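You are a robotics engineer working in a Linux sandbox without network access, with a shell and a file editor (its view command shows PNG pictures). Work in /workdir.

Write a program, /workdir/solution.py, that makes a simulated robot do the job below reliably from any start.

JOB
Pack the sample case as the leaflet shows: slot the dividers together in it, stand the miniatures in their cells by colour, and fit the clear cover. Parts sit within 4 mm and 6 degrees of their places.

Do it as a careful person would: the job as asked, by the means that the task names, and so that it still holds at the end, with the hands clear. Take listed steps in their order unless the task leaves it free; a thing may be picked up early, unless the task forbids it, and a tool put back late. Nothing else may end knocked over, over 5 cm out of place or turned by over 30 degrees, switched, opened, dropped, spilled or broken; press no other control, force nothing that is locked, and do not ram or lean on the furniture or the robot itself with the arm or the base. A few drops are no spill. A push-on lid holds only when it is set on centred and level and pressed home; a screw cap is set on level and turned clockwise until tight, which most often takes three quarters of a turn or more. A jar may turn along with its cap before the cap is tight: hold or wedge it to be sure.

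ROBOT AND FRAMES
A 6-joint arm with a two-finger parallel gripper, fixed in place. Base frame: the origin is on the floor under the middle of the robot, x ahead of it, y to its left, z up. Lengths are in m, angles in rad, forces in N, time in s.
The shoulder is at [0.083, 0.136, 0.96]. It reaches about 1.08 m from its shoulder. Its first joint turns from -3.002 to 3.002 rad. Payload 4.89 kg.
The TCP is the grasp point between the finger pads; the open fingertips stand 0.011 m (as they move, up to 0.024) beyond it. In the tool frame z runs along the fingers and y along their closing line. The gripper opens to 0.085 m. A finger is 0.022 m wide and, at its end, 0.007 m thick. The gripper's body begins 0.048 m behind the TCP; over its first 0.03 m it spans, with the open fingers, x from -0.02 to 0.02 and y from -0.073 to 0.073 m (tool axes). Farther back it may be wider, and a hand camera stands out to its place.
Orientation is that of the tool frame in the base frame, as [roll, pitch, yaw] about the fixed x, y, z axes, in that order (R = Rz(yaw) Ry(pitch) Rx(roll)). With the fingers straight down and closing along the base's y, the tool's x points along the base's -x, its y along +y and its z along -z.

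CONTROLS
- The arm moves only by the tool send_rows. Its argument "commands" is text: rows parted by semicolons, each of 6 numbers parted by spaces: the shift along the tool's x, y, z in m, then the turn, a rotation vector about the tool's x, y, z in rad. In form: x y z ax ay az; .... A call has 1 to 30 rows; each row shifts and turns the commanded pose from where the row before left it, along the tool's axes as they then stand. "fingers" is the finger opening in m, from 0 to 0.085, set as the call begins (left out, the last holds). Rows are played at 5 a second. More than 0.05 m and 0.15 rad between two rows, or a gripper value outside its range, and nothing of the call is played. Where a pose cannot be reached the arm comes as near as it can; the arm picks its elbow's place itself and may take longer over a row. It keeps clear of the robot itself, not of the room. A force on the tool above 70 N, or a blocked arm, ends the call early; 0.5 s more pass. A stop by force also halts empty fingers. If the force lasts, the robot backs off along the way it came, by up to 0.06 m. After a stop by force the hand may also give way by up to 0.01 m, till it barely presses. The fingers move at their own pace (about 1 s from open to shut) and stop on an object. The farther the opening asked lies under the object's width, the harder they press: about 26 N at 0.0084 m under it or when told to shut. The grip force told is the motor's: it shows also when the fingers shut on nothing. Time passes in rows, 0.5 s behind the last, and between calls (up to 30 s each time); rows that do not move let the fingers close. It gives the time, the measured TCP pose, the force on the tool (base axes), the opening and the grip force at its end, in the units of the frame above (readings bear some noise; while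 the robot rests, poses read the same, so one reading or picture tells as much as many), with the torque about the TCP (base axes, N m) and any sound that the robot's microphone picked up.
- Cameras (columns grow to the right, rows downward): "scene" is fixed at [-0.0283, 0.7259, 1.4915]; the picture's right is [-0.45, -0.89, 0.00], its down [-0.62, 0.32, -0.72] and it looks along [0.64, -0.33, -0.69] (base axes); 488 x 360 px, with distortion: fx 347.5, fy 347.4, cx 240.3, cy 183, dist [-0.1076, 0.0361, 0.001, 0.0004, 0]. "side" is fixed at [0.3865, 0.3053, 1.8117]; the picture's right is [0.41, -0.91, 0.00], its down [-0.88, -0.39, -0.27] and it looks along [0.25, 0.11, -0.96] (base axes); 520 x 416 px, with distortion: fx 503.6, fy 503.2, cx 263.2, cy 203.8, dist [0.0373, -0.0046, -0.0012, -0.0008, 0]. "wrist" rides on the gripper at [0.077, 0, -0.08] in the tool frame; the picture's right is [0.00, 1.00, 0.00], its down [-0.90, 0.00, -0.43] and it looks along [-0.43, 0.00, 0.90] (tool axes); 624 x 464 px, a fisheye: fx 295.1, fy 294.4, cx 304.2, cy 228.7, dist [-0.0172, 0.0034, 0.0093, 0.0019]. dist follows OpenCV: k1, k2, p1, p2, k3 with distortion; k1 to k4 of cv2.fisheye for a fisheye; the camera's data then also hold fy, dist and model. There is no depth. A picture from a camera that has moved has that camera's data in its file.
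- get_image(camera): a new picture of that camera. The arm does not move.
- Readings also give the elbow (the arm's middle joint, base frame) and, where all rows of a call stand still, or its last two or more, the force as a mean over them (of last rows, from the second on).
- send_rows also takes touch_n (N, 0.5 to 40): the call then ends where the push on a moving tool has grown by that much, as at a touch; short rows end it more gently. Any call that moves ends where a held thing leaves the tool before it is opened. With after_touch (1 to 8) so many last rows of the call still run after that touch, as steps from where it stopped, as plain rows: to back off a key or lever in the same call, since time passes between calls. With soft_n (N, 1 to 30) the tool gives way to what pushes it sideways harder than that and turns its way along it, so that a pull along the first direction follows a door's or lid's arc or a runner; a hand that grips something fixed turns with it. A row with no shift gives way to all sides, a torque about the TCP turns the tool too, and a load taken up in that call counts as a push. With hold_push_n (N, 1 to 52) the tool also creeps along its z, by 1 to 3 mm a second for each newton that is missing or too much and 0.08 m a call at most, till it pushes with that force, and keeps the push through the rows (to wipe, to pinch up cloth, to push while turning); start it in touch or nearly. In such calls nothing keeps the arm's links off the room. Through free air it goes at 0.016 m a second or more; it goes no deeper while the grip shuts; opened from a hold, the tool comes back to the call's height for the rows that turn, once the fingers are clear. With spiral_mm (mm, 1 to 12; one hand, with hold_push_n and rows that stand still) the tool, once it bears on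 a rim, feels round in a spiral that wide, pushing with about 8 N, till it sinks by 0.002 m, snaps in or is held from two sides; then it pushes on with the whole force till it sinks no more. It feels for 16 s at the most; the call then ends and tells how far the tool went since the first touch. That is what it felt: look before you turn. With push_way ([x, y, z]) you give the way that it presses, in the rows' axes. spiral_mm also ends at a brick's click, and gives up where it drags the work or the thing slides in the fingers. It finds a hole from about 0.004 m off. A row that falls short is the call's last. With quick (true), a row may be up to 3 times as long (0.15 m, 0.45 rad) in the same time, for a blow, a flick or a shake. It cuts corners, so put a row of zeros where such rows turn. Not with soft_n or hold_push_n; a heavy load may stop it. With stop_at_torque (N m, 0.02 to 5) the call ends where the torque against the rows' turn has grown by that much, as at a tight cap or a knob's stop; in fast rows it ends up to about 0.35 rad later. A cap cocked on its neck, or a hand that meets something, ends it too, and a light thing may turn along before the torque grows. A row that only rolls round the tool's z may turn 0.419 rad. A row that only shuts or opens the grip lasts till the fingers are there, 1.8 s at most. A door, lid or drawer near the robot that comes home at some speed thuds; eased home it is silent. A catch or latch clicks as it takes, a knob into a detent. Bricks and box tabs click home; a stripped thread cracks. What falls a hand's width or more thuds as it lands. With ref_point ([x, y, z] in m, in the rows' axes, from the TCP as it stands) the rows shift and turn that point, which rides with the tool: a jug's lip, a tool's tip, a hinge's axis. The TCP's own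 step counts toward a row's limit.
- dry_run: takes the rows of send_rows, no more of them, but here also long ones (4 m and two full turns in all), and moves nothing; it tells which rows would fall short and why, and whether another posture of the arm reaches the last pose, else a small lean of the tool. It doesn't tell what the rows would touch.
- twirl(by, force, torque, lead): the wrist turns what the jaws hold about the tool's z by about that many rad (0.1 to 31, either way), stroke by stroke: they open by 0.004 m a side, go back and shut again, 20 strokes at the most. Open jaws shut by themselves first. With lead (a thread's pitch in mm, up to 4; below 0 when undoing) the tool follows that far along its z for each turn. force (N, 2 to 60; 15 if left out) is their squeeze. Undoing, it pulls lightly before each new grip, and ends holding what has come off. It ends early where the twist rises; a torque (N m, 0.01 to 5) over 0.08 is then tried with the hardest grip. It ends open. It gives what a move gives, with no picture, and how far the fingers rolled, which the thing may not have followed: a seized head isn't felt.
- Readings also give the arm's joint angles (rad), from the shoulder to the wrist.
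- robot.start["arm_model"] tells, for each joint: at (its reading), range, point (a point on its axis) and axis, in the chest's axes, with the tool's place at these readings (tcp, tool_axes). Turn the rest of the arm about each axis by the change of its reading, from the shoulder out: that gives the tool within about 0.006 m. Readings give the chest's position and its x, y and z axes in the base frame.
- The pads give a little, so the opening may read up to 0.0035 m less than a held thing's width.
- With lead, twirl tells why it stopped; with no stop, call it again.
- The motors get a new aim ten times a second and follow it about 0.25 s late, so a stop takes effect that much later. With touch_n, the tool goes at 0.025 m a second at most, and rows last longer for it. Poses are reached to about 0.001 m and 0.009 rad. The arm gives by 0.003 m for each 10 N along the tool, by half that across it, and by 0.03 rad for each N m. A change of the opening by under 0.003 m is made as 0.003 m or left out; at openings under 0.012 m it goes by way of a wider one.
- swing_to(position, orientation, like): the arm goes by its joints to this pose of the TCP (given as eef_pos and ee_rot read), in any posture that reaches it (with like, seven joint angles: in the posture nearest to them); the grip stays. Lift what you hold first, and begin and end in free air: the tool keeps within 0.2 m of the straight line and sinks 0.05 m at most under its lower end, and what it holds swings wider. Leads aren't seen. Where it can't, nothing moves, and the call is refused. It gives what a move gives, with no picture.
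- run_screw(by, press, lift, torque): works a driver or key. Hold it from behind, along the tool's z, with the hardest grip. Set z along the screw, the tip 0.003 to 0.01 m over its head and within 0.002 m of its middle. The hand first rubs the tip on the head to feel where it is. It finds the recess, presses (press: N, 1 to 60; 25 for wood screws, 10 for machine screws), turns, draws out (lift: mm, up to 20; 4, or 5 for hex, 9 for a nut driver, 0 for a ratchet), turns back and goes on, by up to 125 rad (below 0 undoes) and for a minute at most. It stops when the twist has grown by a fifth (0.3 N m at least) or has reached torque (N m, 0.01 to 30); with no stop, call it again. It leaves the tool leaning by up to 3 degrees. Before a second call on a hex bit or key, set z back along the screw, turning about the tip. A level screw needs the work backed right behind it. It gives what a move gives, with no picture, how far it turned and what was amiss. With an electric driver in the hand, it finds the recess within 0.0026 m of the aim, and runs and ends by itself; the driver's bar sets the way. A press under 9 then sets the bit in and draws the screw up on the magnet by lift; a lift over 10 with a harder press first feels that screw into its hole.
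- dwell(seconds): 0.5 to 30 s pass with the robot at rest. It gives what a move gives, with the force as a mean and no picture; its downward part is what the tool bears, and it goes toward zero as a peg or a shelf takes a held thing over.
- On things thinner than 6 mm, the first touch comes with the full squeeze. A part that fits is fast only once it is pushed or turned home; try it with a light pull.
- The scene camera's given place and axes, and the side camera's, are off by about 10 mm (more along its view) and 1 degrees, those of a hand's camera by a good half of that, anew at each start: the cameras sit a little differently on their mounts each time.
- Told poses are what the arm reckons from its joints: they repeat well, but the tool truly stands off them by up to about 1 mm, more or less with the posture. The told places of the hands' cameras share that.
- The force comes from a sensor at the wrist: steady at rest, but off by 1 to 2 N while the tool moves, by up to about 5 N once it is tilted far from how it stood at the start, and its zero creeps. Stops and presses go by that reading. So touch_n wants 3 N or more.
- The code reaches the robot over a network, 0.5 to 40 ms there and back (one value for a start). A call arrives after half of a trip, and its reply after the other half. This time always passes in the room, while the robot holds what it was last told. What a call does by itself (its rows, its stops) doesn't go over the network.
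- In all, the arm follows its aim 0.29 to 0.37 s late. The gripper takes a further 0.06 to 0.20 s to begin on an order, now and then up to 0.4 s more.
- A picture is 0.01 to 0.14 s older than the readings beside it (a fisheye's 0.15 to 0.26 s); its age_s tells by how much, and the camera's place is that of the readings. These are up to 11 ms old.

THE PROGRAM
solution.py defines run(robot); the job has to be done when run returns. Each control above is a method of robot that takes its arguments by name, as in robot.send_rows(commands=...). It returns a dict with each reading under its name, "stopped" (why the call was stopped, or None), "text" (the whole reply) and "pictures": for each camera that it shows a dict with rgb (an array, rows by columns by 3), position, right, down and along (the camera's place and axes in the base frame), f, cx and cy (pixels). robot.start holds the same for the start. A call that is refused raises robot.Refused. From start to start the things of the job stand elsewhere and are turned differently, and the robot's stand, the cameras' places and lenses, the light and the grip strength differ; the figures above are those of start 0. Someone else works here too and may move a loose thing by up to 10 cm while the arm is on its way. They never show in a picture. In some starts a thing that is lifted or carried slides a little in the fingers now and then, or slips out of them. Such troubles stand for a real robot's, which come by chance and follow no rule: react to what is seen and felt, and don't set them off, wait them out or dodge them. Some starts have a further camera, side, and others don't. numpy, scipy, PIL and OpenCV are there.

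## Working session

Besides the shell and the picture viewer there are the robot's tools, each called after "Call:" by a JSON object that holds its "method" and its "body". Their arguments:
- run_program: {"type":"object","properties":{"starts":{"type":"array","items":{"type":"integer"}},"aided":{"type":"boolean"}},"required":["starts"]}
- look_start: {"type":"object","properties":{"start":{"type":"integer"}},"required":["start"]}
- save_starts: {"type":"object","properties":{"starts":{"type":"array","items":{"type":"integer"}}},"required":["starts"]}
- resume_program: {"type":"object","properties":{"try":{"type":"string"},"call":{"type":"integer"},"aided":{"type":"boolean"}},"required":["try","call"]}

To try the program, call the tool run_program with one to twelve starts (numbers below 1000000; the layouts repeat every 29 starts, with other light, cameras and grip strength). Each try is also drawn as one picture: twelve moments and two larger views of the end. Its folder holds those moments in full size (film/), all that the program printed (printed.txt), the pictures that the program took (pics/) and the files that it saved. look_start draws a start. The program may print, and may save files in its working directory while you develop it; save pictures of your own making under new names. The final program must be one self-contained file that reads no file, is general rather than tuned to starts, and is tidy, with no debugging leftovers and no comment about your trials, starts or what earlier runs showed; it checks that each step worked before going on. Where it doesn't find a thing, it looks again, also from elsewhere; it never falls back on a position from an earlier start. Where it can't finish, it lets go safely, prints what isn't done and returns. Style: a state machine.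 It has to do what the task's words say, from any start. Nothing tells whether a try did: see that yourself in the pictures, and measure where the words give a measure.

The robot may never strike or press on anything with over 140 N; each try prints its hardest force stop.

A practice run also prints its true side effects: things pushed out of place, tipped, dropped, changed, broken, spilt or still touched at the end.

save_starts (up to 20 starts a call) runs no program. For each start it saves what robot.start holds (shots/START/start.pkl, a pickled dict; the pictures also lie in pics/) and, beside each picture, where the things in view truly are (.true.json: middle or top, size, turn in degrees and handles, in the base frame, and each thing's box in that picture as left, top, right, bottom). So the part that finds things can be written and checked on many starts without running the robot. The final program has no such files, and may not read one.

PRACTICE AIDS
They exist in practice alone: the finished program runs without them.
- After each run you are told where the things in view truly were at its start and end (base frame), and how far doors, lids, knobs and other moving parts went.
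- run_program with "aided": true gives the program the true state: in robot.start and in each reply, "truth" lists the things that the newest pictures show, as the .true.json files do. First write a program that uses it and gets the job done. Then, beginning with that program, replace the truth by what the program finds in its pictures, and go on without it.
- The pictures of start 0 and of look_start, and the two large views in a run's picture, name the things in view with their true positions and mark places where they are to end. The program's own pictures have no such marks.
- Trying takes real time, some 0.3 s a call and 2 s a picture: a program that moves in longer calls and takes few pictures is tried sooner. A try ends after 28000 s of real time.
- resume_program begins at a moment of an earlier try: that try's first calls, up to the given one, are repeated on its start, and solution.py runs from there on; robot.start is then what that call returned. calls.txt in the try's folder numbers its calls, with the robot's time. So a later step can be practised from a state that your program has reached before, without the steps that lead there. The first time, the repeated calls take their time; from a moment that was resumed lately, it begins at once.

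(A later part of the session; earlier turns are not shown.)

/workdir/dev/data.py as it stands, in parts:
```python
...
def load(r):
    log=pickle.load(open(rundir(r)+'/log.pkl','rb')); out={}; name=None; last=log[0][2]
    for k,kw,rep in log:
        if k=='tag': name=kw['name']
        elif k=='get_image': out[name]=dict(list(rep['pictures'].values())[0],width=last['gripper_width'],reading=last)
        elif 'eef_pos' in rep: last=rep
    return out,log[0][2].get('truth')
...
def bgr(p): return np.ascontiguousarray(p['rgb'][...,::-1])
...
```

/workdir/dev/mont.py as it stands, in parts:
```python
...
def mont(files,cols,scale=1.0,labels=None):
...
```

```bash
cd /workdir; cat dev/devtail.py dev/x_div.py dev/data.py dev/mont.py dev/geo.py; ls runs/007_start22 runs/007_start22/pics | head -80; cat runs/007_start22/notes.txt
```

```text
# ======== development only
import pickle, time
class Recorder:
    def __init__(s, robot):
        s._r = robot; s.start = robot.start; s.Refused = robot.Refused; s.log = [('start', {}, robot.start)]; s.n = 0
    def __getattr__(s, name):
        f = getattr(s._r, name)
        def call(**kw):
            r = f(**kw); s.n += 1; s.log.append((name, kw, r)); return r
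        return call
    def tag(s, name, **kw): s.log.append(('tag', dict(kw, name=name), None))
    def dump(s): pickle.dump(s.log, open('log.pkl', 'wb'))
def note(*a): print(*a,file=open('notes.txt','a'))
np.set_printoptions(suppress=True,linewidth=200,precision=2)
def show(arm,name,goal=None):
    e='' if goal is None else 'err %s %s'%(((arm.pose.p-goal.p)*1e3).round(2),(turn_of(arm.pose.R@goal.R.T)*1e3).round(1))
    note(name,e,'F',arm.force,'w',arm.width,arm.squeeze,arm.stopped)
def run(robot):
    robot=Recorder(robot)
    try: body(robot)
    finally: robot.dump()
CASE=[Look([box(194.7,150.8,(0,43.7)),box(182,138,(30,54))],'dark',0.05)]
LONG=[Look([box(s,3,(43.99,44)) for s in ((-89.5,-48),(-40,-4),(4,40),(48,89.5))],'wood',0.02)]
SHORT=[Look([box(127,3,(43.99,44))],'wood',0.02)]
def body(robot):
    arm=Arm(robot); T=robot.start['truth']; Z=0.74; mount=None
    def pic(name):
        robot.tag(name); return View(robot.get_image(camera='wrist')['pictures']['wrist'],arm.pose,arm.width,mount)
    def view(name,c,R):
        g=drawn_in(Pose(np.array(c)-R@CAMERA_ON_HAND,R)); arm.move(g,rest=2); return pic(name)
    sc=robot.start['pictures']['scene']
    def studio(name):
        here=arm.pose; a=sc['along']; f=bearing(a)
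        for k,R in enumerate((hand_axes(f-math.pi/2,0,40*DEG),hand_axes(f,35*DEG))):
            g=Pose(sc['position']+a*0.42+R[:,2]*0.04,R); note(name,posture(g)); arm.move(here.at_height(1.05),g,rest=2); robot.tag(name+str(k)); robot.get_image(camera='scene')
        arm.move(here.at_height(1.05),here)
    case=[t for t in T if t['name']=='sample case'][0]; C=np.array(case['centre'])*[1,1,0]; az=bearing(C-SHOULDER); cy=case['yaw']*DEG
    a0=az+wrap(cy-az,math.pi/2); V=[]
    for k,(da,lean,side,back,h) in enumerate(((0,0,0,.04,.23),(90,0,0,.04,.23),(0,30,0,.16,.2),(0,-20,0,-.04,.23),(-90,0,0,.04,.23))):
        V.append(view('c%d'%k,C-heading(a0+da*DEG)*back+UP*(Z+h),hand_axes(a0+da*DEG,lean*DEG,side*DEG)))
    f=fit(V,Pose.level(C+UP*Z,cy),CASE,(1,1,0.002,0,0,1),(20,12,6,3,2,2),mount=camera_on_hand()); mount=f.mount; case=f.pose; Z=case.p[2]; note('cal',f.support,case.p*1e3)
    D=[t for t in T if 'divider' in t['name']]; D.sort(key=lambda t:t['centre'][0]+t['centre'][1])
    for n,(i,tx,ty) in enumerate(((3,0,22),(4,0,-22),(2,0,0),(1,44,0),(0,-44,0))):
        t=D[i]; long=i>2; P=Pose.level(t['centre'][:2]+[Z+0.006],t['yaw']*DEG); look=LONG if long else SHORT
        g=Pose(P([0,0,0.044]),hand_axes(P.yaw))
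        arm.move(g.at_height(0.92),g.raised(0.045),fingers=0.016,rest=2); v=pic('pre%d'%n)
        f=fit([v],P,look,(0.01,0.01,0,0,0,0.05),(8,4,2,2)); note('pre',n,f.support,(P.inverse()@f.pose).p*1e3,(f.pose.yaw-P.yaw)*1e3,f.spread*1e3); P=f.pose
        g=Pose(P([0,0,0.044]),hand_axes(P.yaw))
        arm.settle_at(g); show(arm,'at',g); arm.fingers(0.0); show(arm,'grip',g); hold=arm.pose.inverse()@P
        arm.move(g.raised(0.02),step=0.01); show(arm,'lift',g.raised(0.02)); arm.move(g.at_height(0.92))
        if n in (0,2) and robot.start['eef_pos'][0]==0.53: studio('st%d_'%n)
        def target():
            y=case.yaw+(0 if long else math.pi/2); y=az+wrap(y-az,math.pi)
            return Pose.level(case([tx*MM,ty*MM,0.006]),y)
        h=(target()@hold.inverse()).raised(0.053)
        arm.move(h.at_height(0.92)); arm.settle_at(h); show(arm,'hover',h); v=pic('hov%d'%n)
        hid=[arm.pose@hold]; hid=[hid[0](box(179 if long else 127,5,(0,44)))]
        f=fit([v],case,CASE,(0.01,0.01,0.001,0,0,0.05),(8,4,2,2),hiders=hid); note('case',f.support,(case.inverse()@f.pose).p*1e3,(f.pose.yaw-case.yaw)*1e3,f.spread*1e3); case=f.pose
        Q=arm.pose@hold; f=fit([v],Q,look,(0.005,0.001,0,0,0,0.02),(8,4,2,2)); note('hand',f.support,(Q.inverse()@f.pose).p*1e3,turn_of((Q.inverse()@f.pose).R)*1e3,f.spread*1e3)
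        hold=arm.pose.inverse()@f.pose
        g=target()@hold.inverse()
        arm.settle_at(g.raised(0.051)); show(arm,'over',g.raised(0.051))
        for z in (0.044,0.036,0.02,0.0,-0.003):
            ok=arm.move(g.raised(z),step=0.004,touch_n=4); show(arm,'in %.3f'%z,g.raised(z)); note('   torque',robot.log[-1][2]['ft_torque'])
            if not ok: note(robot.log[-1][2]['text'][:200].replace('\n',' | ')); break
        pic('in%d'%n); arm.fingers(0.016); show(arm,'open'); arm.move(g.raised(0.06),rest=2); v=pic('out%d'%n)
        f=fit([v],case,CASE,(0.01,0.01,0.001,0,0,0.05),(8,4,2,2)); note('case',f.support,(case.inverse()@f.pose).p*1e3,(f.pose.yaw-case.yaw)*1e3); case=f.pose
        arm.move(g.at_height(0.92))
import pickle,glob,numpy as np,cv2
from mont import mont
def rundir(r): return r if '/' in r else sorted(glob.glob('/workdir/runs/'+r))[-1]
def load(r):
    log=pickle.load(open(rundir(r)+'/log.pkl','rb')); out={}; name=None; last=log[0][2]
    for k,kw,rep in log:
        if k=='tag': name=kw['name']
        elif k=='get_image': out[name]=dict(list(rep['pictures'].values())[0],width=last['gripper_width'],reading=last)
        elif 'eef_pos' in rep: last=rep
    return out,log[0][2].get('truth')
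SET=[2,6,10,15,18,19,24,7]
def bgr(p): return np.ascontiguousarray(p['rgb'][...,::-1])
def mkview(G,p,mount=None):
    r=p['reading']; return G['View'](p,G['Pose'](r['eef_pos'],G['Rotation'].from_euler('xyz',r['ee_rot']).as_matrix()),p['width'],mount)
np.set_printoptions(suppress=True,linewidth=200,precision=2)
def mount_of(G,s):
    m=pickle.load(open('/workdir/dev/mounts.pkl','rb'))[s]; return G['Pose'](m[0],m[1]),m[2]
def ortho(v,o,a,b,w,h,res,name=None,gain=150,grid=0.01):
    W,H=int(w/res),int(h/res); x,y=np.meshgrid((np.arange(W)-W/2+.5)*res,(np.arange(H)-H/2+.5)*res)
    px=v.pixels(np.array(o)+x[...,None]*a+y[...,None]*b)
    im=v.read(v.rgb,px) if name is None else np.dstack([v.read(v.map(name),px)]*3)
    im=np.clip(im*gain,0,255).astype(np.uint8)[...,::-1].copy()
    for k in range(-30,31):
        u=int(round(W/2+k*grid/res-.5)); t=int(round(H/2+k*grid/res-.5))
        for yy in (0,H//2,H-8): cv2.line(im,(u,yy),(u,yy+(6 if k else 14)),(0,255,255),1)
        for xx in (0,W//2,W-8): cv2.line(im,(xx,t),(xx+(6 if k else 14),t),(0,255,255),1)
    return im
import sys,cv2,numpy as np
def mont(files,cols,scale=1.0,labels=None):
    ims=[cv2.imread(f) if isinstance(f,str) else f for f in files]
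    ims=[np.zeros((10,10,3),np.uint8) if i is None else i for i in ims]
    ims=[cv2.resize(i,None,fx=scale,fy=scale,interpolation=cv2.INTER_CUBIC if scale>1 else cv2.INTER_AREA) for i in ims]
    h=max(i.shape[0] for i in ims); w=max(i.shape[1] for i in ims)
    rows=(len(ims)+cols-1)//cols
    out=np.zeros((rows*h,cols*w,3),np.uint8)
    for k,i in enumerate(ims):
        if labels: cv2.putText(i,str(labels[k]),(5,18),0,0.6,(0,255,255),2)
        out[k//cols*h:k//cols*h+i.shape[0],k%cols*w:k%cols*w+i.shape[1]]=i
    return out
if __name__=='__main__':
    cv2.imwrite(sys.argv[1],mont(sys.argv[4:],int(sys.argv[2]),float(sys.argv[3]),[f.split('/')[-3][-10:]+' '+f.split('/')[-1][:3] if f.count('/')>1 else f for f in sys.argv[4:]]))
import numpy as np, cv2, pickle, json, glob
def axes(p): return np.array([p['right'],p['down'],p['along']],float)
def project(p,X):
    X=np.asarray(X,float); c=(X-np.array(p['position']))@axes(p).T
    k=p['dist']
    if p['model']=='fisheye':
        r=np.hypot(c[...,0],c[...,1])+1e-12; t=np.arctan2(r,c[...,2]); t2=t*t
        s=t*(1+t2*(k[0]+t2*(k[1]+t2*(k[2]+t2*k[3]))))/r
        x,y=c[...,0]*s,c[...,1]*s
    else:
        a,b=c[...,0]/c[...,2],c[...,1]/c[...,2]; r2=a*a+b*b
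        s=1+r2*(k[0]+r2*(k[1]+r2*k[4]))
        x=a*s+2*k[2]*a*b+k[3]*(r2+2*a*a); y=b*s+k[2]*(r2+2*b*b)+2*k[3]*a*b
    return np.stack([x*p['f']+p['cx'],y*p['fy']+p['cy']],-1)
def ray(p,uv):
    uv=np.asarray(uv,float).reshape(-1,1,2)
    K=np.array([[p['f'],0,p['cx']],[0,p['fy'],p['cy']],[0,0,1]])
    if p['model']=='fisheye': n=cv2.fisheye.undistortPoints(uv,K,np.array(p['dist'],float))
    else: n=cv2.undistortPoints(uv,K,np.array(p['dist'],float))
    d=np.c_[n.reshape(-1,2),np.ones(len(n))]@axes(p)
    return d/np.linalg.norm(d,axis=1,keepdims=True)
def onz(p,uv,z):
    d=ray(p,uv); o=np.array(p['position']); return o+d*((z-o[2])/d[:,2])[:,None]
def tri(obs):
    A=np.zeros((3,3));b=np.zeros(3)
    for p,uv in obs:
        d=ray(p,uv)[0]; M=np.eye(3)-np.outer(d,d); A+=M; b+=M@np.array(p['position'])
    return np.linalg.solve(A,b)
def start(s): return pickle.load(open(f'/workdir/shots/{s}/start.pkl','rb'))
def truth(s):
    T={}
    for f in sorted(glob.glob(f'/workdir/shots/{s}/pics/*.true.json')):
        for t in json.load(open(f))['things']: T[(t['name'],tuple(t['centre']))]=t
    return list(T.values())
def planeview(p,o,ex,ey,w,h,res):
    u,v=np.meshgrid((np.arange(w)-w/2+.5)*res,(np.arange(h)-h/2+.5)*res)
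    X=np.array(o)+u[...,None]*np.array(ex)+v[...,None]*np.array(ey)
    m=project(p,X).astype(np.float32)
    return cv2.remap(p['rgb'],m[...,0],m[...,1],cv2.INTER_CUBIC)
def save(f,rgb): cv2.imwrite(f,np.ascontiguousarray(rgb[...,::-1]))
runs/007_start22:
calls.txt
film
film.png
log.pkl
notes.txt
pics
printed.txt
solution.py

runs/007_start22/pics:
000_scene.json
000_scene.png
000_side.json
000_side.png
000_wrist.json
000_wrist.png
002_wrist.json
002_wrist.png
005_wrist.json
005_wrist.png
007_wrist.json
007_wrist.png
010_wrist.json
010_wrist.png
012_wrist.json
012_wrist.png
015_wrist.json
015_wrist.png
028_wrist.json
028_wrist.png
038_wrist.json
038_wrist.png
041_wrist.json
041_wrist.png
045_wrist.json
045_wrist.png
059_wrist.json
059_wrist.png
068_wrist.json
068_wrist.png
072_wrist.json
072_wrist.png
076_wrist.json
076_wrist.png
089_wrist.json
089_wrist.png
095_wrist.json
095_wrist.png
098_wrist.json
098_wrist.png
102_wrist.json
102_wrist.png
115_wrist.json
115_wrist.png
120_wrist.json
120_wrist.png
124_wrist.json
124_wrist.png
127_wrist.json
127_wrist.png
140_wrist.json
140_wrist.png
148_wrist.json
148_wrist.png
151_wrist.json
151_wrist.png
cal 0.9514038876889849 [576.9  392.   740.09]
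pre 0 0.9824561403508771 [ 0.2 -0.7  0. ] -1.519697751410587 [0.26 0.09 0.   0.   0.   1.66]
at err [-0.34  0.14  0.01] [-2.4 -4.7  0.3] F [ 0.55 -0.27 -0.25] w 0.0156 0.0 None
grip err [-0.34  0.04 -0.09] [ 6.1 -6.1  0.3] F [ 0.46 -0.28 -0.47] w 0.0028 34.1 None
lift err [-0.24  0.14  0.11] [-2.5  2.5 -0.7] F [ 0.3  0.2 -0.3] w 0.0028 34.5 None
hover err [-0.69 -0.12 -0.6 ] [-2.1 -0.6  5.7] F [ 0.09 -0.29 -0.43] w 0.0028 34.1 None
case 0.8688524590163934 [-0.07  0.23  0.24] -1.7388276489285204 [0.07 0.09 0.17 0.   0.   1.13]
hand 0.9438202247191011 [ 0.07 -0.43  0.  ] [-0.   -0.   -2.24] [0.16 0.2  0.   0.   0.   2.9 ]
over err [-0.63  0.05  0.26] [5.  0.5 5.2] F [ 0.37  0.08 -0.16] w 0.0028 34.6 None
in 0.044 err [ 0.07 -0.05 -0.84] [-3.4  2.3 -1.8] F [-0.2 -0.2 -0.3] w 0.0028 33.8 None
   torque [0.05, -0.01, 0.03]
in 0.036 err [-0.33 -0.55  0.26] [ 6.  -8.1 -0.8] F [ 0.1 -0.3  0.2] w 0.0028 33.7 None
   torque [0.03, 0.01, 0.01]
in 0.020 err [-0.03 -0.05 -0.04] [-4.2  1.6 -1.8] F [ 0.  -0.5  0.1] w 0.0028 34.3 None
   torque [0.08, 0.0, 0.0]
in 0.000 err [-0.23 -0.25  1.66] [3.7 3.4 6.2] F [-0.7  0.3  0.8] w 0.0028 34.1 stopped in row 5: the force on the tool changed by as much as was asked; the commanded pose now lies on the row's line, as far along as the tool got
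   torque [-0.05, 0.0, -0.02]
clock: 42.7 | eef_pos: [0.5913, 0.3753, 0.7919] | ee_rot: [3.128, 0.0, -2.394] | ft_force: [-0.7, 0.3, 0.8] | ft_torque: [-0.05, 0.0, -0.02] | gripper_width: 0.0028 | finger_force: 34.1 | joint angles: [0.403, 0.63
open  F [-0.25  0.26  0.13] w 0.0161 0.0 None
case 0.8453038674033149 [ 0.06 -0.11  0.35] 1.5680862437861265
pre 1 0.9824561403508771 [ 0.19 -0.22  0.  ] -0.3731375711558682 [0.27 0.09 0.   0.   0.   1.78]
at err [0.12 0.09 0.21] [-7.5  0.4 -6.8] F [-0.04  0.54 -0.49] w 0.0161 0.1 None
grip err [0.22 0.19 0.21] [-7.5  0.4 -6.8] F [ 0.02  0.63 -0.5 ] w 0.0028 33.8 None
lift err [-0.88 -0.01 -0.79] [2.5 0.3 2.2] F [0.1 0.1 0. ] w 0.0028 33.8 None
hover err [ 0.44 -0.09 -0.6 ] [ 4.3  1.2 -4. ] F [ 0.19 -0.19 -0.01] w 0.0028 34.3 None
case 1.0 [ 0.21  0.2  -0.08] -0.5253829824907186 [0.06 0.07 0.12 0.   0.   1.08]
hand 0.9333333333333333 [-0.17  0.04  0.  ] [-0.   -0.   -9.95] [0.16 0.21 0.   0.   0.   3.06]
over err [ 0.11 -0.9   0.08] [4.3 1.2 3.6] F [-0.36 -0.28  0.45] w 0.0028 34.7 None
in 0.044 err [ 0.01  0.4  -0.32] [-3.5  0.9 -3.4] F [0.1 0.4 0.5] w 0.0028 34.0 None
   torque [-0.04, 0.02, 0.02]
in 0.036 err [-0.09  0.    0.18] [-4.9  2.3 -3.4] F [-0.1  0.2  0.5] w 0.0028 33.8 None
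   torque [-0.01, 0.01, 0.03]
in 0.020 err [-0.19  0.   -0.12] [ 2.5 -7.2  3.6] F [-0.1  0.1  0.5] w 0.0028 34.1 None
   torque [0.02, 0.01, 0.01]
in 0.000 err [0.01 0.3  1.38] [2.9 2.7 4.6] F [0.1 0.1 0.9] w 0.0028 34.0 stopped in row 5: the force on the tool changed by as much as was asked; the commanded pose now lies on the row's line, as far along as the tool got
   torque [-0.05, 0.05, 0.01]
clock: 73.3 | eef_pos: [0.5621, 0.4085, 0.7922] | ee_rot: [-3.14, 0.005, -2.394] | ft_force: [0.1, 0.1, 0.9] | ft_torque: [-0.05, 0.05, 0.01] | gripper_width: 0.0028 | finger_force: 34.0 | joint angles: [0.475, 0.6
open  F [ 0.19 -0.03  0.33] w 0.0161 0.0 None
case 0.994535519125683 [-0.16 -0.12 -0.19] -0.1534252937593905
pre 2 0.956989247311828 [ 0.22 -0.87  0.  ] -3.310291402040755 [0.32 0.07 0.   0.   0.   2.11]
at err [ 0.26  0.07 -0.09] [-7.5  7.5  4.1] F [-0.05 -0.17  0.42] w 0.0161 0.1 None
grip err [ 0.26  0.07 -0.09] [-6.1  6.1  4.1] F [-0.04 -0.19  0.34] w 0.0028 33.8 None
lift err [-0.24 -0.83  0.21] [ 1.1 -1.1 -5.9] F [-0.1  0.2 -0.4] w 0.0028 33.7 None
hover err [-0.66  0.7   0.28] [-5.7  0.3 -6.6] F [0.3  0.07 0.08] w 0.0028 33.6 None
case 0.9027027027027027 [0.21 1.51 0.2 ] 1.6289605032038246 [0.1  0.08 0.14 0.   0.   1.3 ]
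hand 0.9714285714285714 [-0.5 -0.1 -0. ] [ 0.   -0.    1.04] [0.17 0.38 0.   0.   0.   7.41]
over err [ 0.07 -0.03 -0.53] [5.3 7.6 0.8] F [-0.1   0.25 -0.15] w 0.0028 33.9 None
in 0.044 err [-0.13  0.37  1.97] [ 3.5 -0.8  0.8] F [-0.7  0.5  0.1] w 0.0028 33.7 stopped in row 2: the force on the tool changed by as much as was asked; the commanded pose now lies on the row's line, as far along as the tool got
   torque [-0.01, -0.07, 0.02]
clock: 98.8 | eef_pos: [0.5784, 0.3907, 0.8365] | ee_rot: [-3.136, -0.002, 2.316] | ft_force: [-0.7, 0.5, 0.1] | ft_torque: [-0.01, -0.07, 0.02] | gripper_width: 0.0028 | finger_force: 33.7 | joint angles: [0.438, 
open  F [-0.26  0.62 -0.06] w 0.0161 0.0 None
case 0.9042553191489362 [-0.29 -0.8   0.01] -1.513819767426039
pre 3 0.9347826086956522 [-0.35 -1.14  0.  ] -2.6072366291660654 [0.43 0.07 0.   0.   0.   2.21]
at err [-0.35 -0.05  0.41] [ 1.8 -3.3  1.4] F [ 0.24 -0.21  0.02] w 0.0161 0.2 None
grip err [-0.35 -0.05  0.31] [ 1.8 -3.3  1.4] F [ 0.23 -0.2  -0.01] w 0.0028 33.6 None
lift err [-0.25 -0.15 -0.69] [-6.1  3.3  1.4] F [0.4 0.3 0.3] w 0.0028 34.0 None
hover err [ 0.21 -0.07  0.57] [4.4 4.1 7. ] F [-0.43  0.09  0.13] w 0.0028 33.7 None
case 0.9230769230769231 [ 0.26  0.27 -0.2 ] 0.9224580385800429 [0.09 0.09 0.15 0.   0.   1.34]
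hand 0.9714285714285714 [-0.48 -0.51  0.  ] [ 0.   -0.   -0.04] [0.18 0.31 0.   0.   0.   6.09]
over err [-0.7  -0.65  0.67] [-4.4 -4.1 -2. ] F [ 0.08 -0.17  0.22] w 0.0028 33.7 None
in 0.044 err [-0.4  -0.25  5.57] [-3.6 -0.6  1. ] F [0.1 0.6 0.2] w 0.0028 33.5 stopped in row 2: the force on the tool changed by as much as was asked; the commanded pose now lies on the row's line, as far along as the tool got
   torque [-0.08, 0.02, 0.0]
clock: 122.2 | eef_pos: [0.545, 0.361, 0.8403] | ee_rot: [3.14, 0.004, 2.314] | ft_force: [0.1, 0.6, 0.2] | ft_torque: [-0.08, 0.02, 0.0] | gripper_width: 0.0028 | finger_force: 33.5 | joint angles: [0.417, 0.471, 
open  F [0.11 0.2  0.39] w 0.0161 0.0 None
case 0.9209039548022598 [0.03 0.21 0.1 ] 0.44190874156946336
pre 4 0.8709677419354839 [-0.29 -0.16  0.  ] -2.665245815809403 [0.43 0.08 0.   0.   0.   2.27]
at err [-0.28 -0.59  0.11] [ 1.   1.8 -2.5] F [-0.44  0.4   0.32] w 0.0161 0.1 None
grip err [ 0.02 -0.19  0.01] [ 1.   1.8 -0.5] F [-0.12  0.72  0.15] w 0.0028 34.2 None
lift err [ 0.42 -0.09  0.11] [ 1.   1.8 -2.5] F [0.  0.3 0. ] w 0.0028 16.8 None
hover err [0.79 0.68 0.07] [ 0.1  1.4 -0.5] F [-0.33 -0.52  0.1 ] w 0.0028 33.7 None
case 0.9289617486338798 [-0.23 -0.28 -0.23] -0.9838123401437748 [0.09 0.09 0.16 0.   0.   1.32]
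hand 0.45714285714285713 [-0.01 -0.14  0.  ] [ 0.   0.  -1.8] [5.   0.36 0.   0.   0.   7.3 ]
over err [-0.23 -0.44 -0.  ] [ 1.2 -7.3 -1.3] F [-0.2   0.71 -0.19] w 0.0028 34.3 None
in 0.044 err [0.47 0.06 0.2 ] [-8.4  3.2 -1.3] F [0.  0.1 0.2] w 0.0028 33.8 None
   torque [0.0, 0.02, 0.02]
in 0.036 err [ 0.27 -0.04  0.6 ] [ 2.3  3.4 -1.3] F [ 0.3 -0.1  0.3] w 0.0028 33.6 None
   torque [0.02, 0.03, 0.03]
in 0.020 err [0.57 0.26 2.  ] [-0.7 -0.7 -0.3] F [ 0.  -0.1  0.9] w 0.0028 33.7 stopped in row 5: the force on the tool changed by as much as was asked; the commanded pose now lies on the row's line, as far along as the tool got
   torque [0.04, -0.04, 0.02]
clock: 148.6 | eef_pos: [0.6108, 0.421, 0.8123] | ee_rot: [-3.141, -0.001, 2.312] | ft_force: [0.0, -0.1, 0.9] | ft_torque: [0.04, -0.04, 0.02] | gripper_width: 0.0028 | finger_force: 33.7 | joint angles: [0.457, 0
open  F [ 0.37 -0.32  0.61] w 0.0161 0.0 None
case 0.9157303370786517 [ 0.16 -0.23 -0.09] -1.1720232524843333
```

```bash
cd /workdir; grep -v "^clock" runs/007_start12/notes.txt | cut -c1-150; cat runs/007_start22/printed.txt | head -60
```

```text
cal 0.9275220372184133 [471.81 448.25 740.67]
pre 0 0.9821428571428571 [0.16 0.21 0.  ] 1.3602127958526333 [0.28 0.08 0.   0.   0.   1.59]
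at err [-0.46 -0.63 -0.07] [2.4 4.7 2.4] F [ 0.37 -0.17 -0.04] w 0.0163 0.1 None
grip err [-0.36 -0.53 -0.07] [2.4 4.7 2.4] F [ 0.33 -0.07 -0.17] w 0.0027 21.9 None
lift err [-0.46  0.67 -0.37] [-6.1  3.2  2.4] F [ 0.8 -0.2 -0.4] w 0.0027 22.6 None
st0_ (np.float64(0.437832949691061), 1.3988434515419939, 2.7025201301900714)
st0_ (np.float64(0.44797275757918364), 1.3616260443447952, 1.114185124278074)
hover err [-0.65 -0.03 -0.1 ] [-3.1  7.5 -3.4] F [-0.35 -0.07  0.29] w 0.0027 22.0 None
case 0.9942528735632183 [-0.3  -0.06  0.34] -0.6533315794192696 [0.08 0.08 0.13 0.   0.   1.17]
hand 0.9456521739130435 [ 0.17 -0.07  0.  ] [-0.   -0.    1.95] [0.17 0.17 0.   0.   0.   2.53]
over err [ 0.01 -0.11 -0.34] [-0.6 -0.8 -0.9] F [-0.57 -0.07 -0.11] w 0.0027 21.9 None
in 0.044 err [ 0.21 -0.11 -0.04] [ 0.2 -1.4 -0.9] F [0.1 1.4 0.9] w 0.0027 22.3 None
   torque [-0.11, -0.09, 0.02]
in 0.036 err [ 0.41  0.19 -0.24] [ 0.4 -2.8  4.1] F [0.6 0.2 0.7] w 0.0027 21.6 None
   torque [0.11, -0.01, -0.04]
in 0.020 err [0.01 0.19 0.36] [ 1.6 -1.2  4.1] F [-0.7 -0.1  0.5] w 0.003 22.7 None
   torque [0.08, -0.13, 0.01]
in 0.000 err [-0.29  0.29  6.56] [ 1.7 -1.3 -1.9] F [-0.4  0.2 -0.2] w 0.003 22.0 stopped in row 6: the force on the tool changed by as much as was as
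   torque [0.01, -0.09, 0.05]
open  F [-0.41  0.06  0.  ] w 0.016 0.1 None
case 1.0 [-0.26 -0.01  0.13] 0.3738691352611623
pre 1 0.9823008849557522 [-0.16  0.68  0.  ] -0.2680549123819098 [0.21 0.09 0.   0.   0.   1.89]
at err [ 0.13 -0.5  -0.17] [ 1.1 -1.1 -4.9] F [-0.54 -0.35  0.44] w 0.016 0.0 None
grip err [ 0.13 -0.5  -0.17] [ 0.3  6.8 -4.9] F [-0.57 -0.43  0.27] w 0.0027 22.4 None
lift err [0.03 0.1  0.43] [2.5 0.3 4.1] F [-0.3  0.2  0.2] w 0.0027 22.3 None
hover err [ 0.42 -0.02  0.34] [-0.8  0.6 -3.8] F [-0.35  0.12  0.53] w 0.0027 22.2 None
case 0.9942528735632183 [ 0.3   0.29 -0.18] 0.5528799557932285 [0.07 0.08 0.13 0.   0.   1.24]
hand 0.9456521739130435 [0.8  0.29 0.  ] [ 0.    0.   -5.71] [0.18 0.17 0.   0.   0.   2.61]
over err [ 0.3   0.48 -0.28] [ 0.5 -4.2  4.9] F [-0.77 -0.13  0.22] w 0.0027 22.6 None
in 0.044 err [ 0.4  -0.52 -0.08] [ 0.5 -4.2 -5.1] F [-0.7  0.   0.4] w 0.0027 22.2 None
   torque [0.02, -0.11, 0.03]
in 0.036 err [-0.1  -0.22  6.02] [-0.7 -5.8 -0.1] F [ 0.1  0.  -0.2] w 0.0027 22.4 stopped in row 2: the force on the tool changed by as much as was a
   torque [-0.02, -0.04, 0.01]
open  F [-0.24 -0.29 -0.22] w 0.016 0.1 None
case 1.0 [-0.15 -0.14  0.04] -0.7254182388479746
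pre 2 0.9883720930232558 [-0.43  0.56  0.  ] -3.7650615001876275 [0.31 0.1  0.   0.   0.   2.62]
at err [-0.39 -0.2   0.03] [ 1.1 -1.1 -1.4] F [-0.87  0.36  0.63] w 0.016 0.1 None
grip err [-0.39 -0.2  -0.07] [ 1.1 -1.1 -1.4] F [-0.79  0.37  0.59] w 0.0027 22.0 None
lift err [0.11 0.1  0.53] [ 1.   6.1 -1.4] F [-0.6 -0.4 -0.5] w 0.0027 22.5 None
st2_ (np.float64(0.437832949691061), 1.3988434515419939, 2.7025201301900714)
st2_ (np.float64(0.44797275757918364), 1.3616260443447952, 1.114185124278074)
hover err [-0.19 -0.61 -0.12] [ 3.6 -0.3  6.2] F [-0.57 -0.07  0.63] w 0.0027 21.7 None
case 0.9333333333333333 [-0.1  -0.68  0.14] -0.5888791928622128 [0.1  0.06 0.14 0.   0.   0.99]
hand 1.0 [0.11 0.1  0.  ] [-0.   -0.   -2.65] [0.17 0.32 0.   0.   0.   6.39]
over err [-0.61  0.31  0.75] [-3.5 -1.3 -4.8] F [ 0.    0.09 -0.43] w 0.0027 22.1 None
in 0.044 err [ 0.39  0.41 -0.05] [3.9 8.3 4.1] F [-0.9  0.1  0.8] w 0.0027 21.7 None
   torque [-0.02, -0.13, 0.02]
in 0.036 err [-0.01 -0.79 -0.45] [ 3.6 -0.3  4.2] F [ 0.1 -0.5 -0.2] w 0.0027 22.4 None
   torque [0.07, 0.01, 0.03]
in 0.020 err [-0.01  0.41  0.95] [-3.5 -1.3 -3.8] F [-0.2  0.2  2.4] w 0.0027 22.1 None
   torque [0.05, -0.02, 0.06]
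in 0.000 err [-0.21  0.51  1.55] [-3.5 -1.3 -3.8] F [-0.1  0.   0.9] w 0.0027 21.8 stopped in row 6: the force on the tool changed by as much as was a
   torque [0.05, -0.06, 0.05]
open  F [-0.14 -0.18  0.51] w 0.016 0.0 None
case 0.9096045197740112 [ 0.02  0.22 -0.51] -0.2186431663848687
pre 3 1.0 [-0.43 -0.23  0.  ] -0.7812770588270235 [0.45 0.09 0.   0.   0.   2.55]
at err [-0.43  0.16  0.43] [-4.7 -2.4 -1.4] F [-0.15 -0.3   0.3 ] w 0.016 0.1 None
grip err [-0.73  0.36 -0.67] [-4.7 -2.4 -1.4] F [-0.27 -0.21  0.49] w 0.0027 22.1 None
lift err [ 0.27 -0.74  0.63] [1.7 4.  5.6] F [-0.3  0.1 -0.7] w 0.0027 21.9 None
hover err [-0.29  0.43 -0.04] [2.  2.5 0. ] F [-0.3   0.32  0.24] w 0.0027 23.0 None
case 1.0 [-0.27  0.37  0.11] 0.5406188218973762 [0.09 0.08 0.14 0.   0.   1.11]
hand 0.972972972972973 [-0.15  0.14  0.  ] [-0.    0.   -4.86] [0.2  0.33 0.   0.   0.   6.67]
over err [0.27 0.12 0.04] [-8.   1.1  3.6] F [-0.03 -0.78 -0.44] w 0.0027 21.7 None
in 0.044 err [-0.63  0.32  0.14] [1.9 2.5 3.6] F [ 0.1 -0.1  0.2] w 0.0027 22.0 None
   torque [0.03, 0.0, 0.02]
in 0.036 err [ 0.07 -0.78 -0.16] [ 2.7 -4.7 -5.4] F [-0.9  0.1  0.6] w 0.0027 22.4 None
   torque [-0.02, -0.13, 0.05]
in 0.020 err [0.07 0.12 1.14] [0.4 3.7 3.6] F [-0.3 -0.3  1.4] w 0.0027 22.6 stopped in row 4: the force on the tool changed by as much as was asked; 
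   torque [-0.01, -0.04, 0.03]
open  F [-0.35 -0.08  0.85] w 0.016 0.0 None
case 0.9941860465116279 [ 0.11 -0.48 -0.04] 1.0395755844525567
pre 4 0.9302325581395349 [-0.64  0.87  0.  ] -0.1782713530451563 [0.32 0.09 0.   0.   0.   2.41]
at err [ 0.24 -0.47  0.53] [ 0.4 -0.4  2. ] F [-0.71 -0.15 -0.1 ] w 0.016 0.1 None
grip err [ 0.24 -0.47  0.53] [ 0.4 -0.4  2. ] F [-0.73 -0.1  -0.11] w 0.0027 21.4 None
lift err [ 0.04  0.23 -0.07] [ 0.4 -0.4  2. ] F [-1.1 -0.3 -1.2] w 0.0027 21.9 None
hover err [-0.54  0.69 -0.21] [3.4 1.1 1. ] F [-0.72  0.16  0.34] w 0.0027 22.2 None
case 0.9774011299435028 [0.14 0.06 0.4 ] -0.772702918346746 [0.09 0.06 0.14 0.   0.   1.08]
hand 0.9743589743589743 [0.07 0.21 0.  ] [ 0.   -0.   -1.87] [0.21 0.3  0.   0.   0.   6.03]
over err [ 0.68  0.39 -0.92] [-4.  -8.5 -1.1] F [-0.49 -0.24  0.35] w 0.0027 22.2 None
in 0.044 err [-0.52 -0.01  0.38] [ 1.8  2.4 -1.1] F [-0.4  0.3  0. ] w 0.0027 21.8 None
   torque [-0.04, -0.03, 0.01]
in 0.036 err [-0.62  0.19  0.28] [ 3.4  1.1 -1.1] F [-0.3  0.3 -0.8] w 0.0027 22.0 None
   torque [-0.03, -0.06, 0.03]
in 0.020 err [-0.12 -0.51 -0.52] [-6.9  2.5  7.9] F [-0.8  0.   0.5] w 0.0027 21.9 None
   torque [0.04, -0.14, 0.02]
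in 0.000 err [ 0.38 -0.41  1.58] [ 3.4 -5.4 -1.1] F [0.  0.  1.1] w 0.0027 22.1 stopped in row 5: the force on the tool changed by as much as was aske
   torque [-0.03, 0.03, 0.04]
open  F [-0.15 -0.08  0.45] w 0.016 0.2 None
case 0.9941520467836257 [ 0.18 -0.02 -0.1 ] -0.45673255978195826
```

```bash
cd /workdir/dev; cat > t5.py <<'E'
from data import *
P,T=load('007_start22')
names=['hov2','in2','out2','hov3','in3','out3','hov4','in4','out4']
cv2.imwrite('../tmp/a.png',mont([bgr(P[n])[100:,60:560].copy() for n in names],3,1.2,names))
E
python3 t5.py
```

```text
(no output)
```

View /workdir/tmp/a.png

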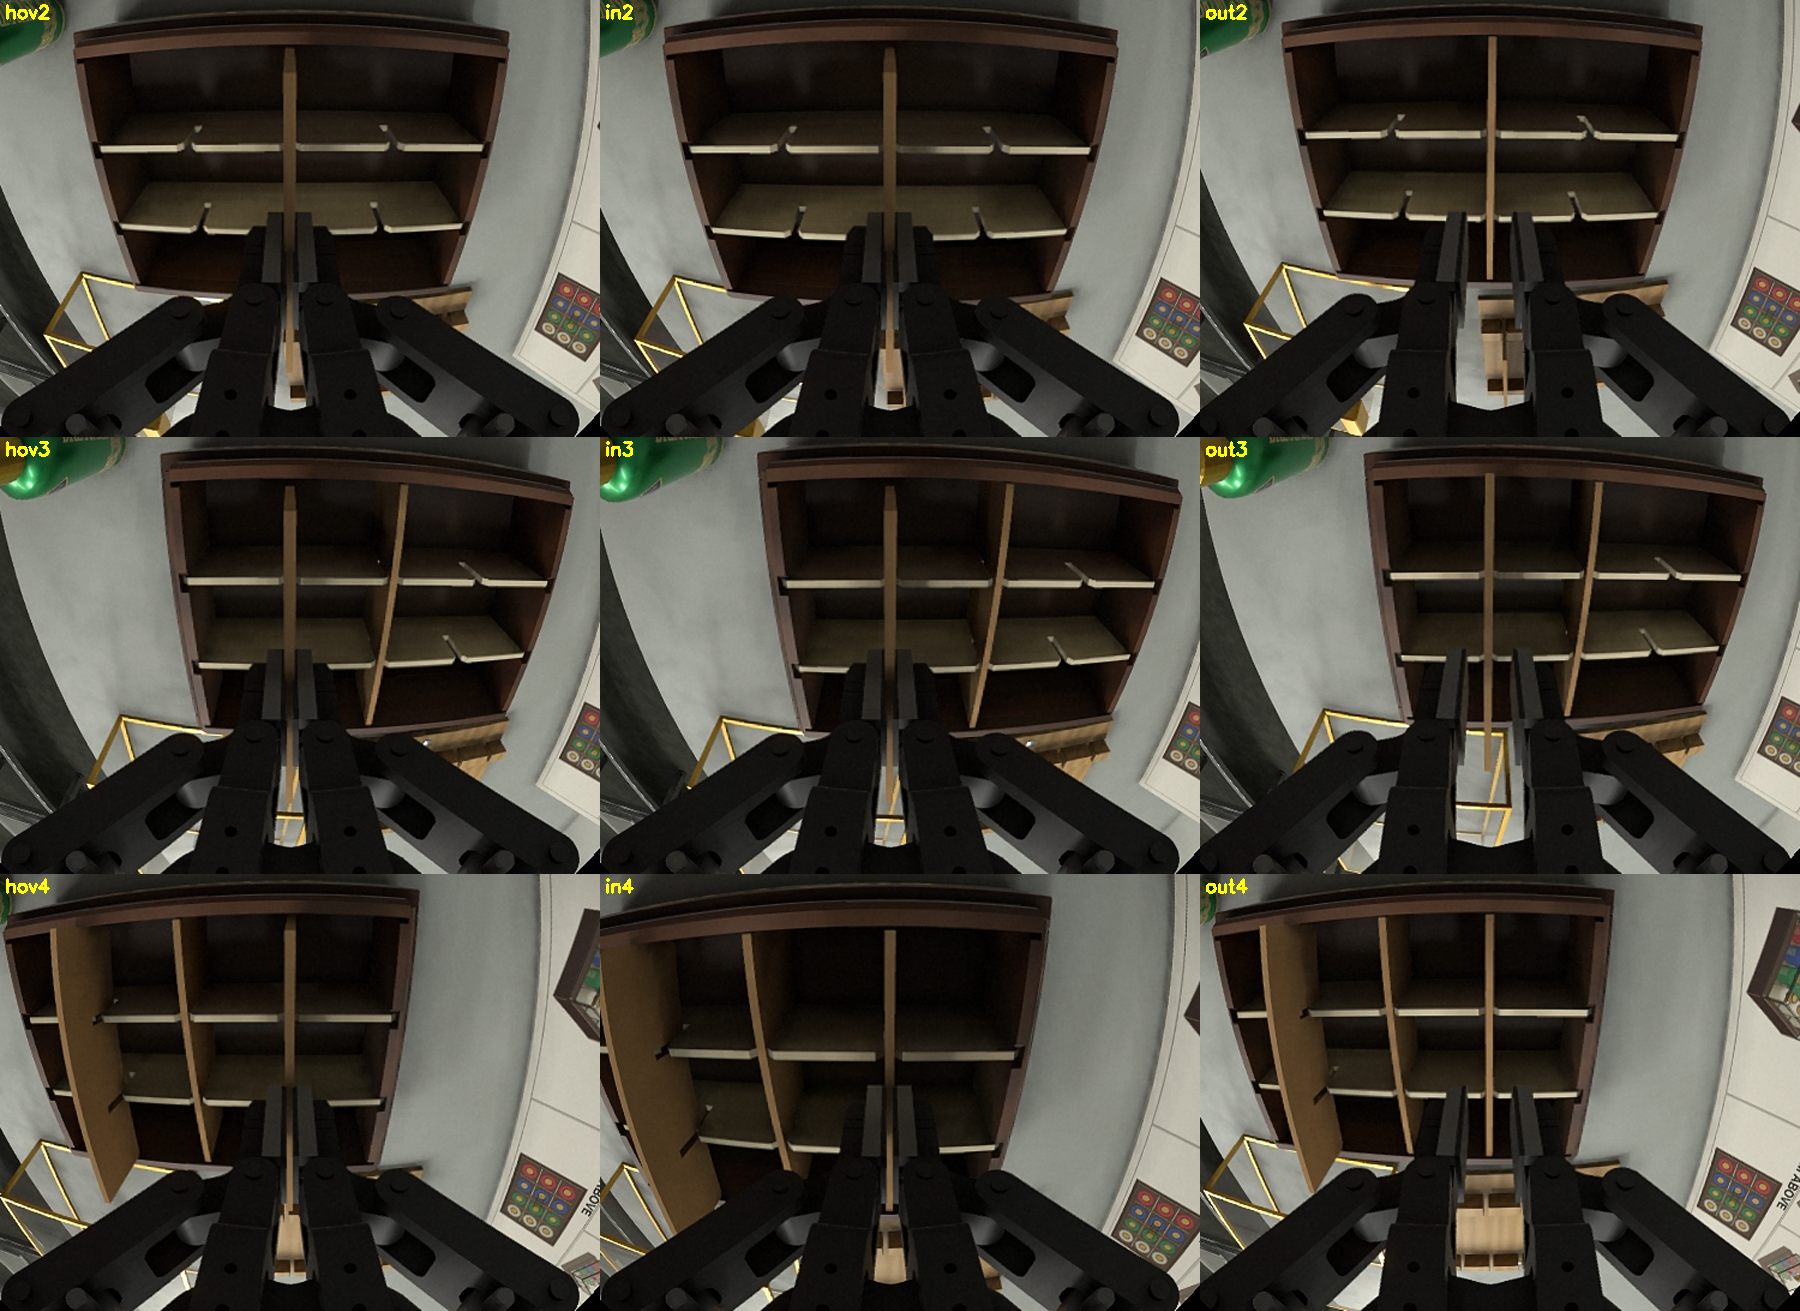

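```bash
cd /workdir/dev; cat > t5.py <<'E'
from data import *
P,T=load('007_start12')
names=['st0_0','st0_1','st2_0','st2_1']
cv2.imwrite('../tmp/a.png',mont([bgr(P[n])[40:340,90:400].copy() for n in names],2,2.6,names))
E
python3 t5.py
```

```text
(no output)
```

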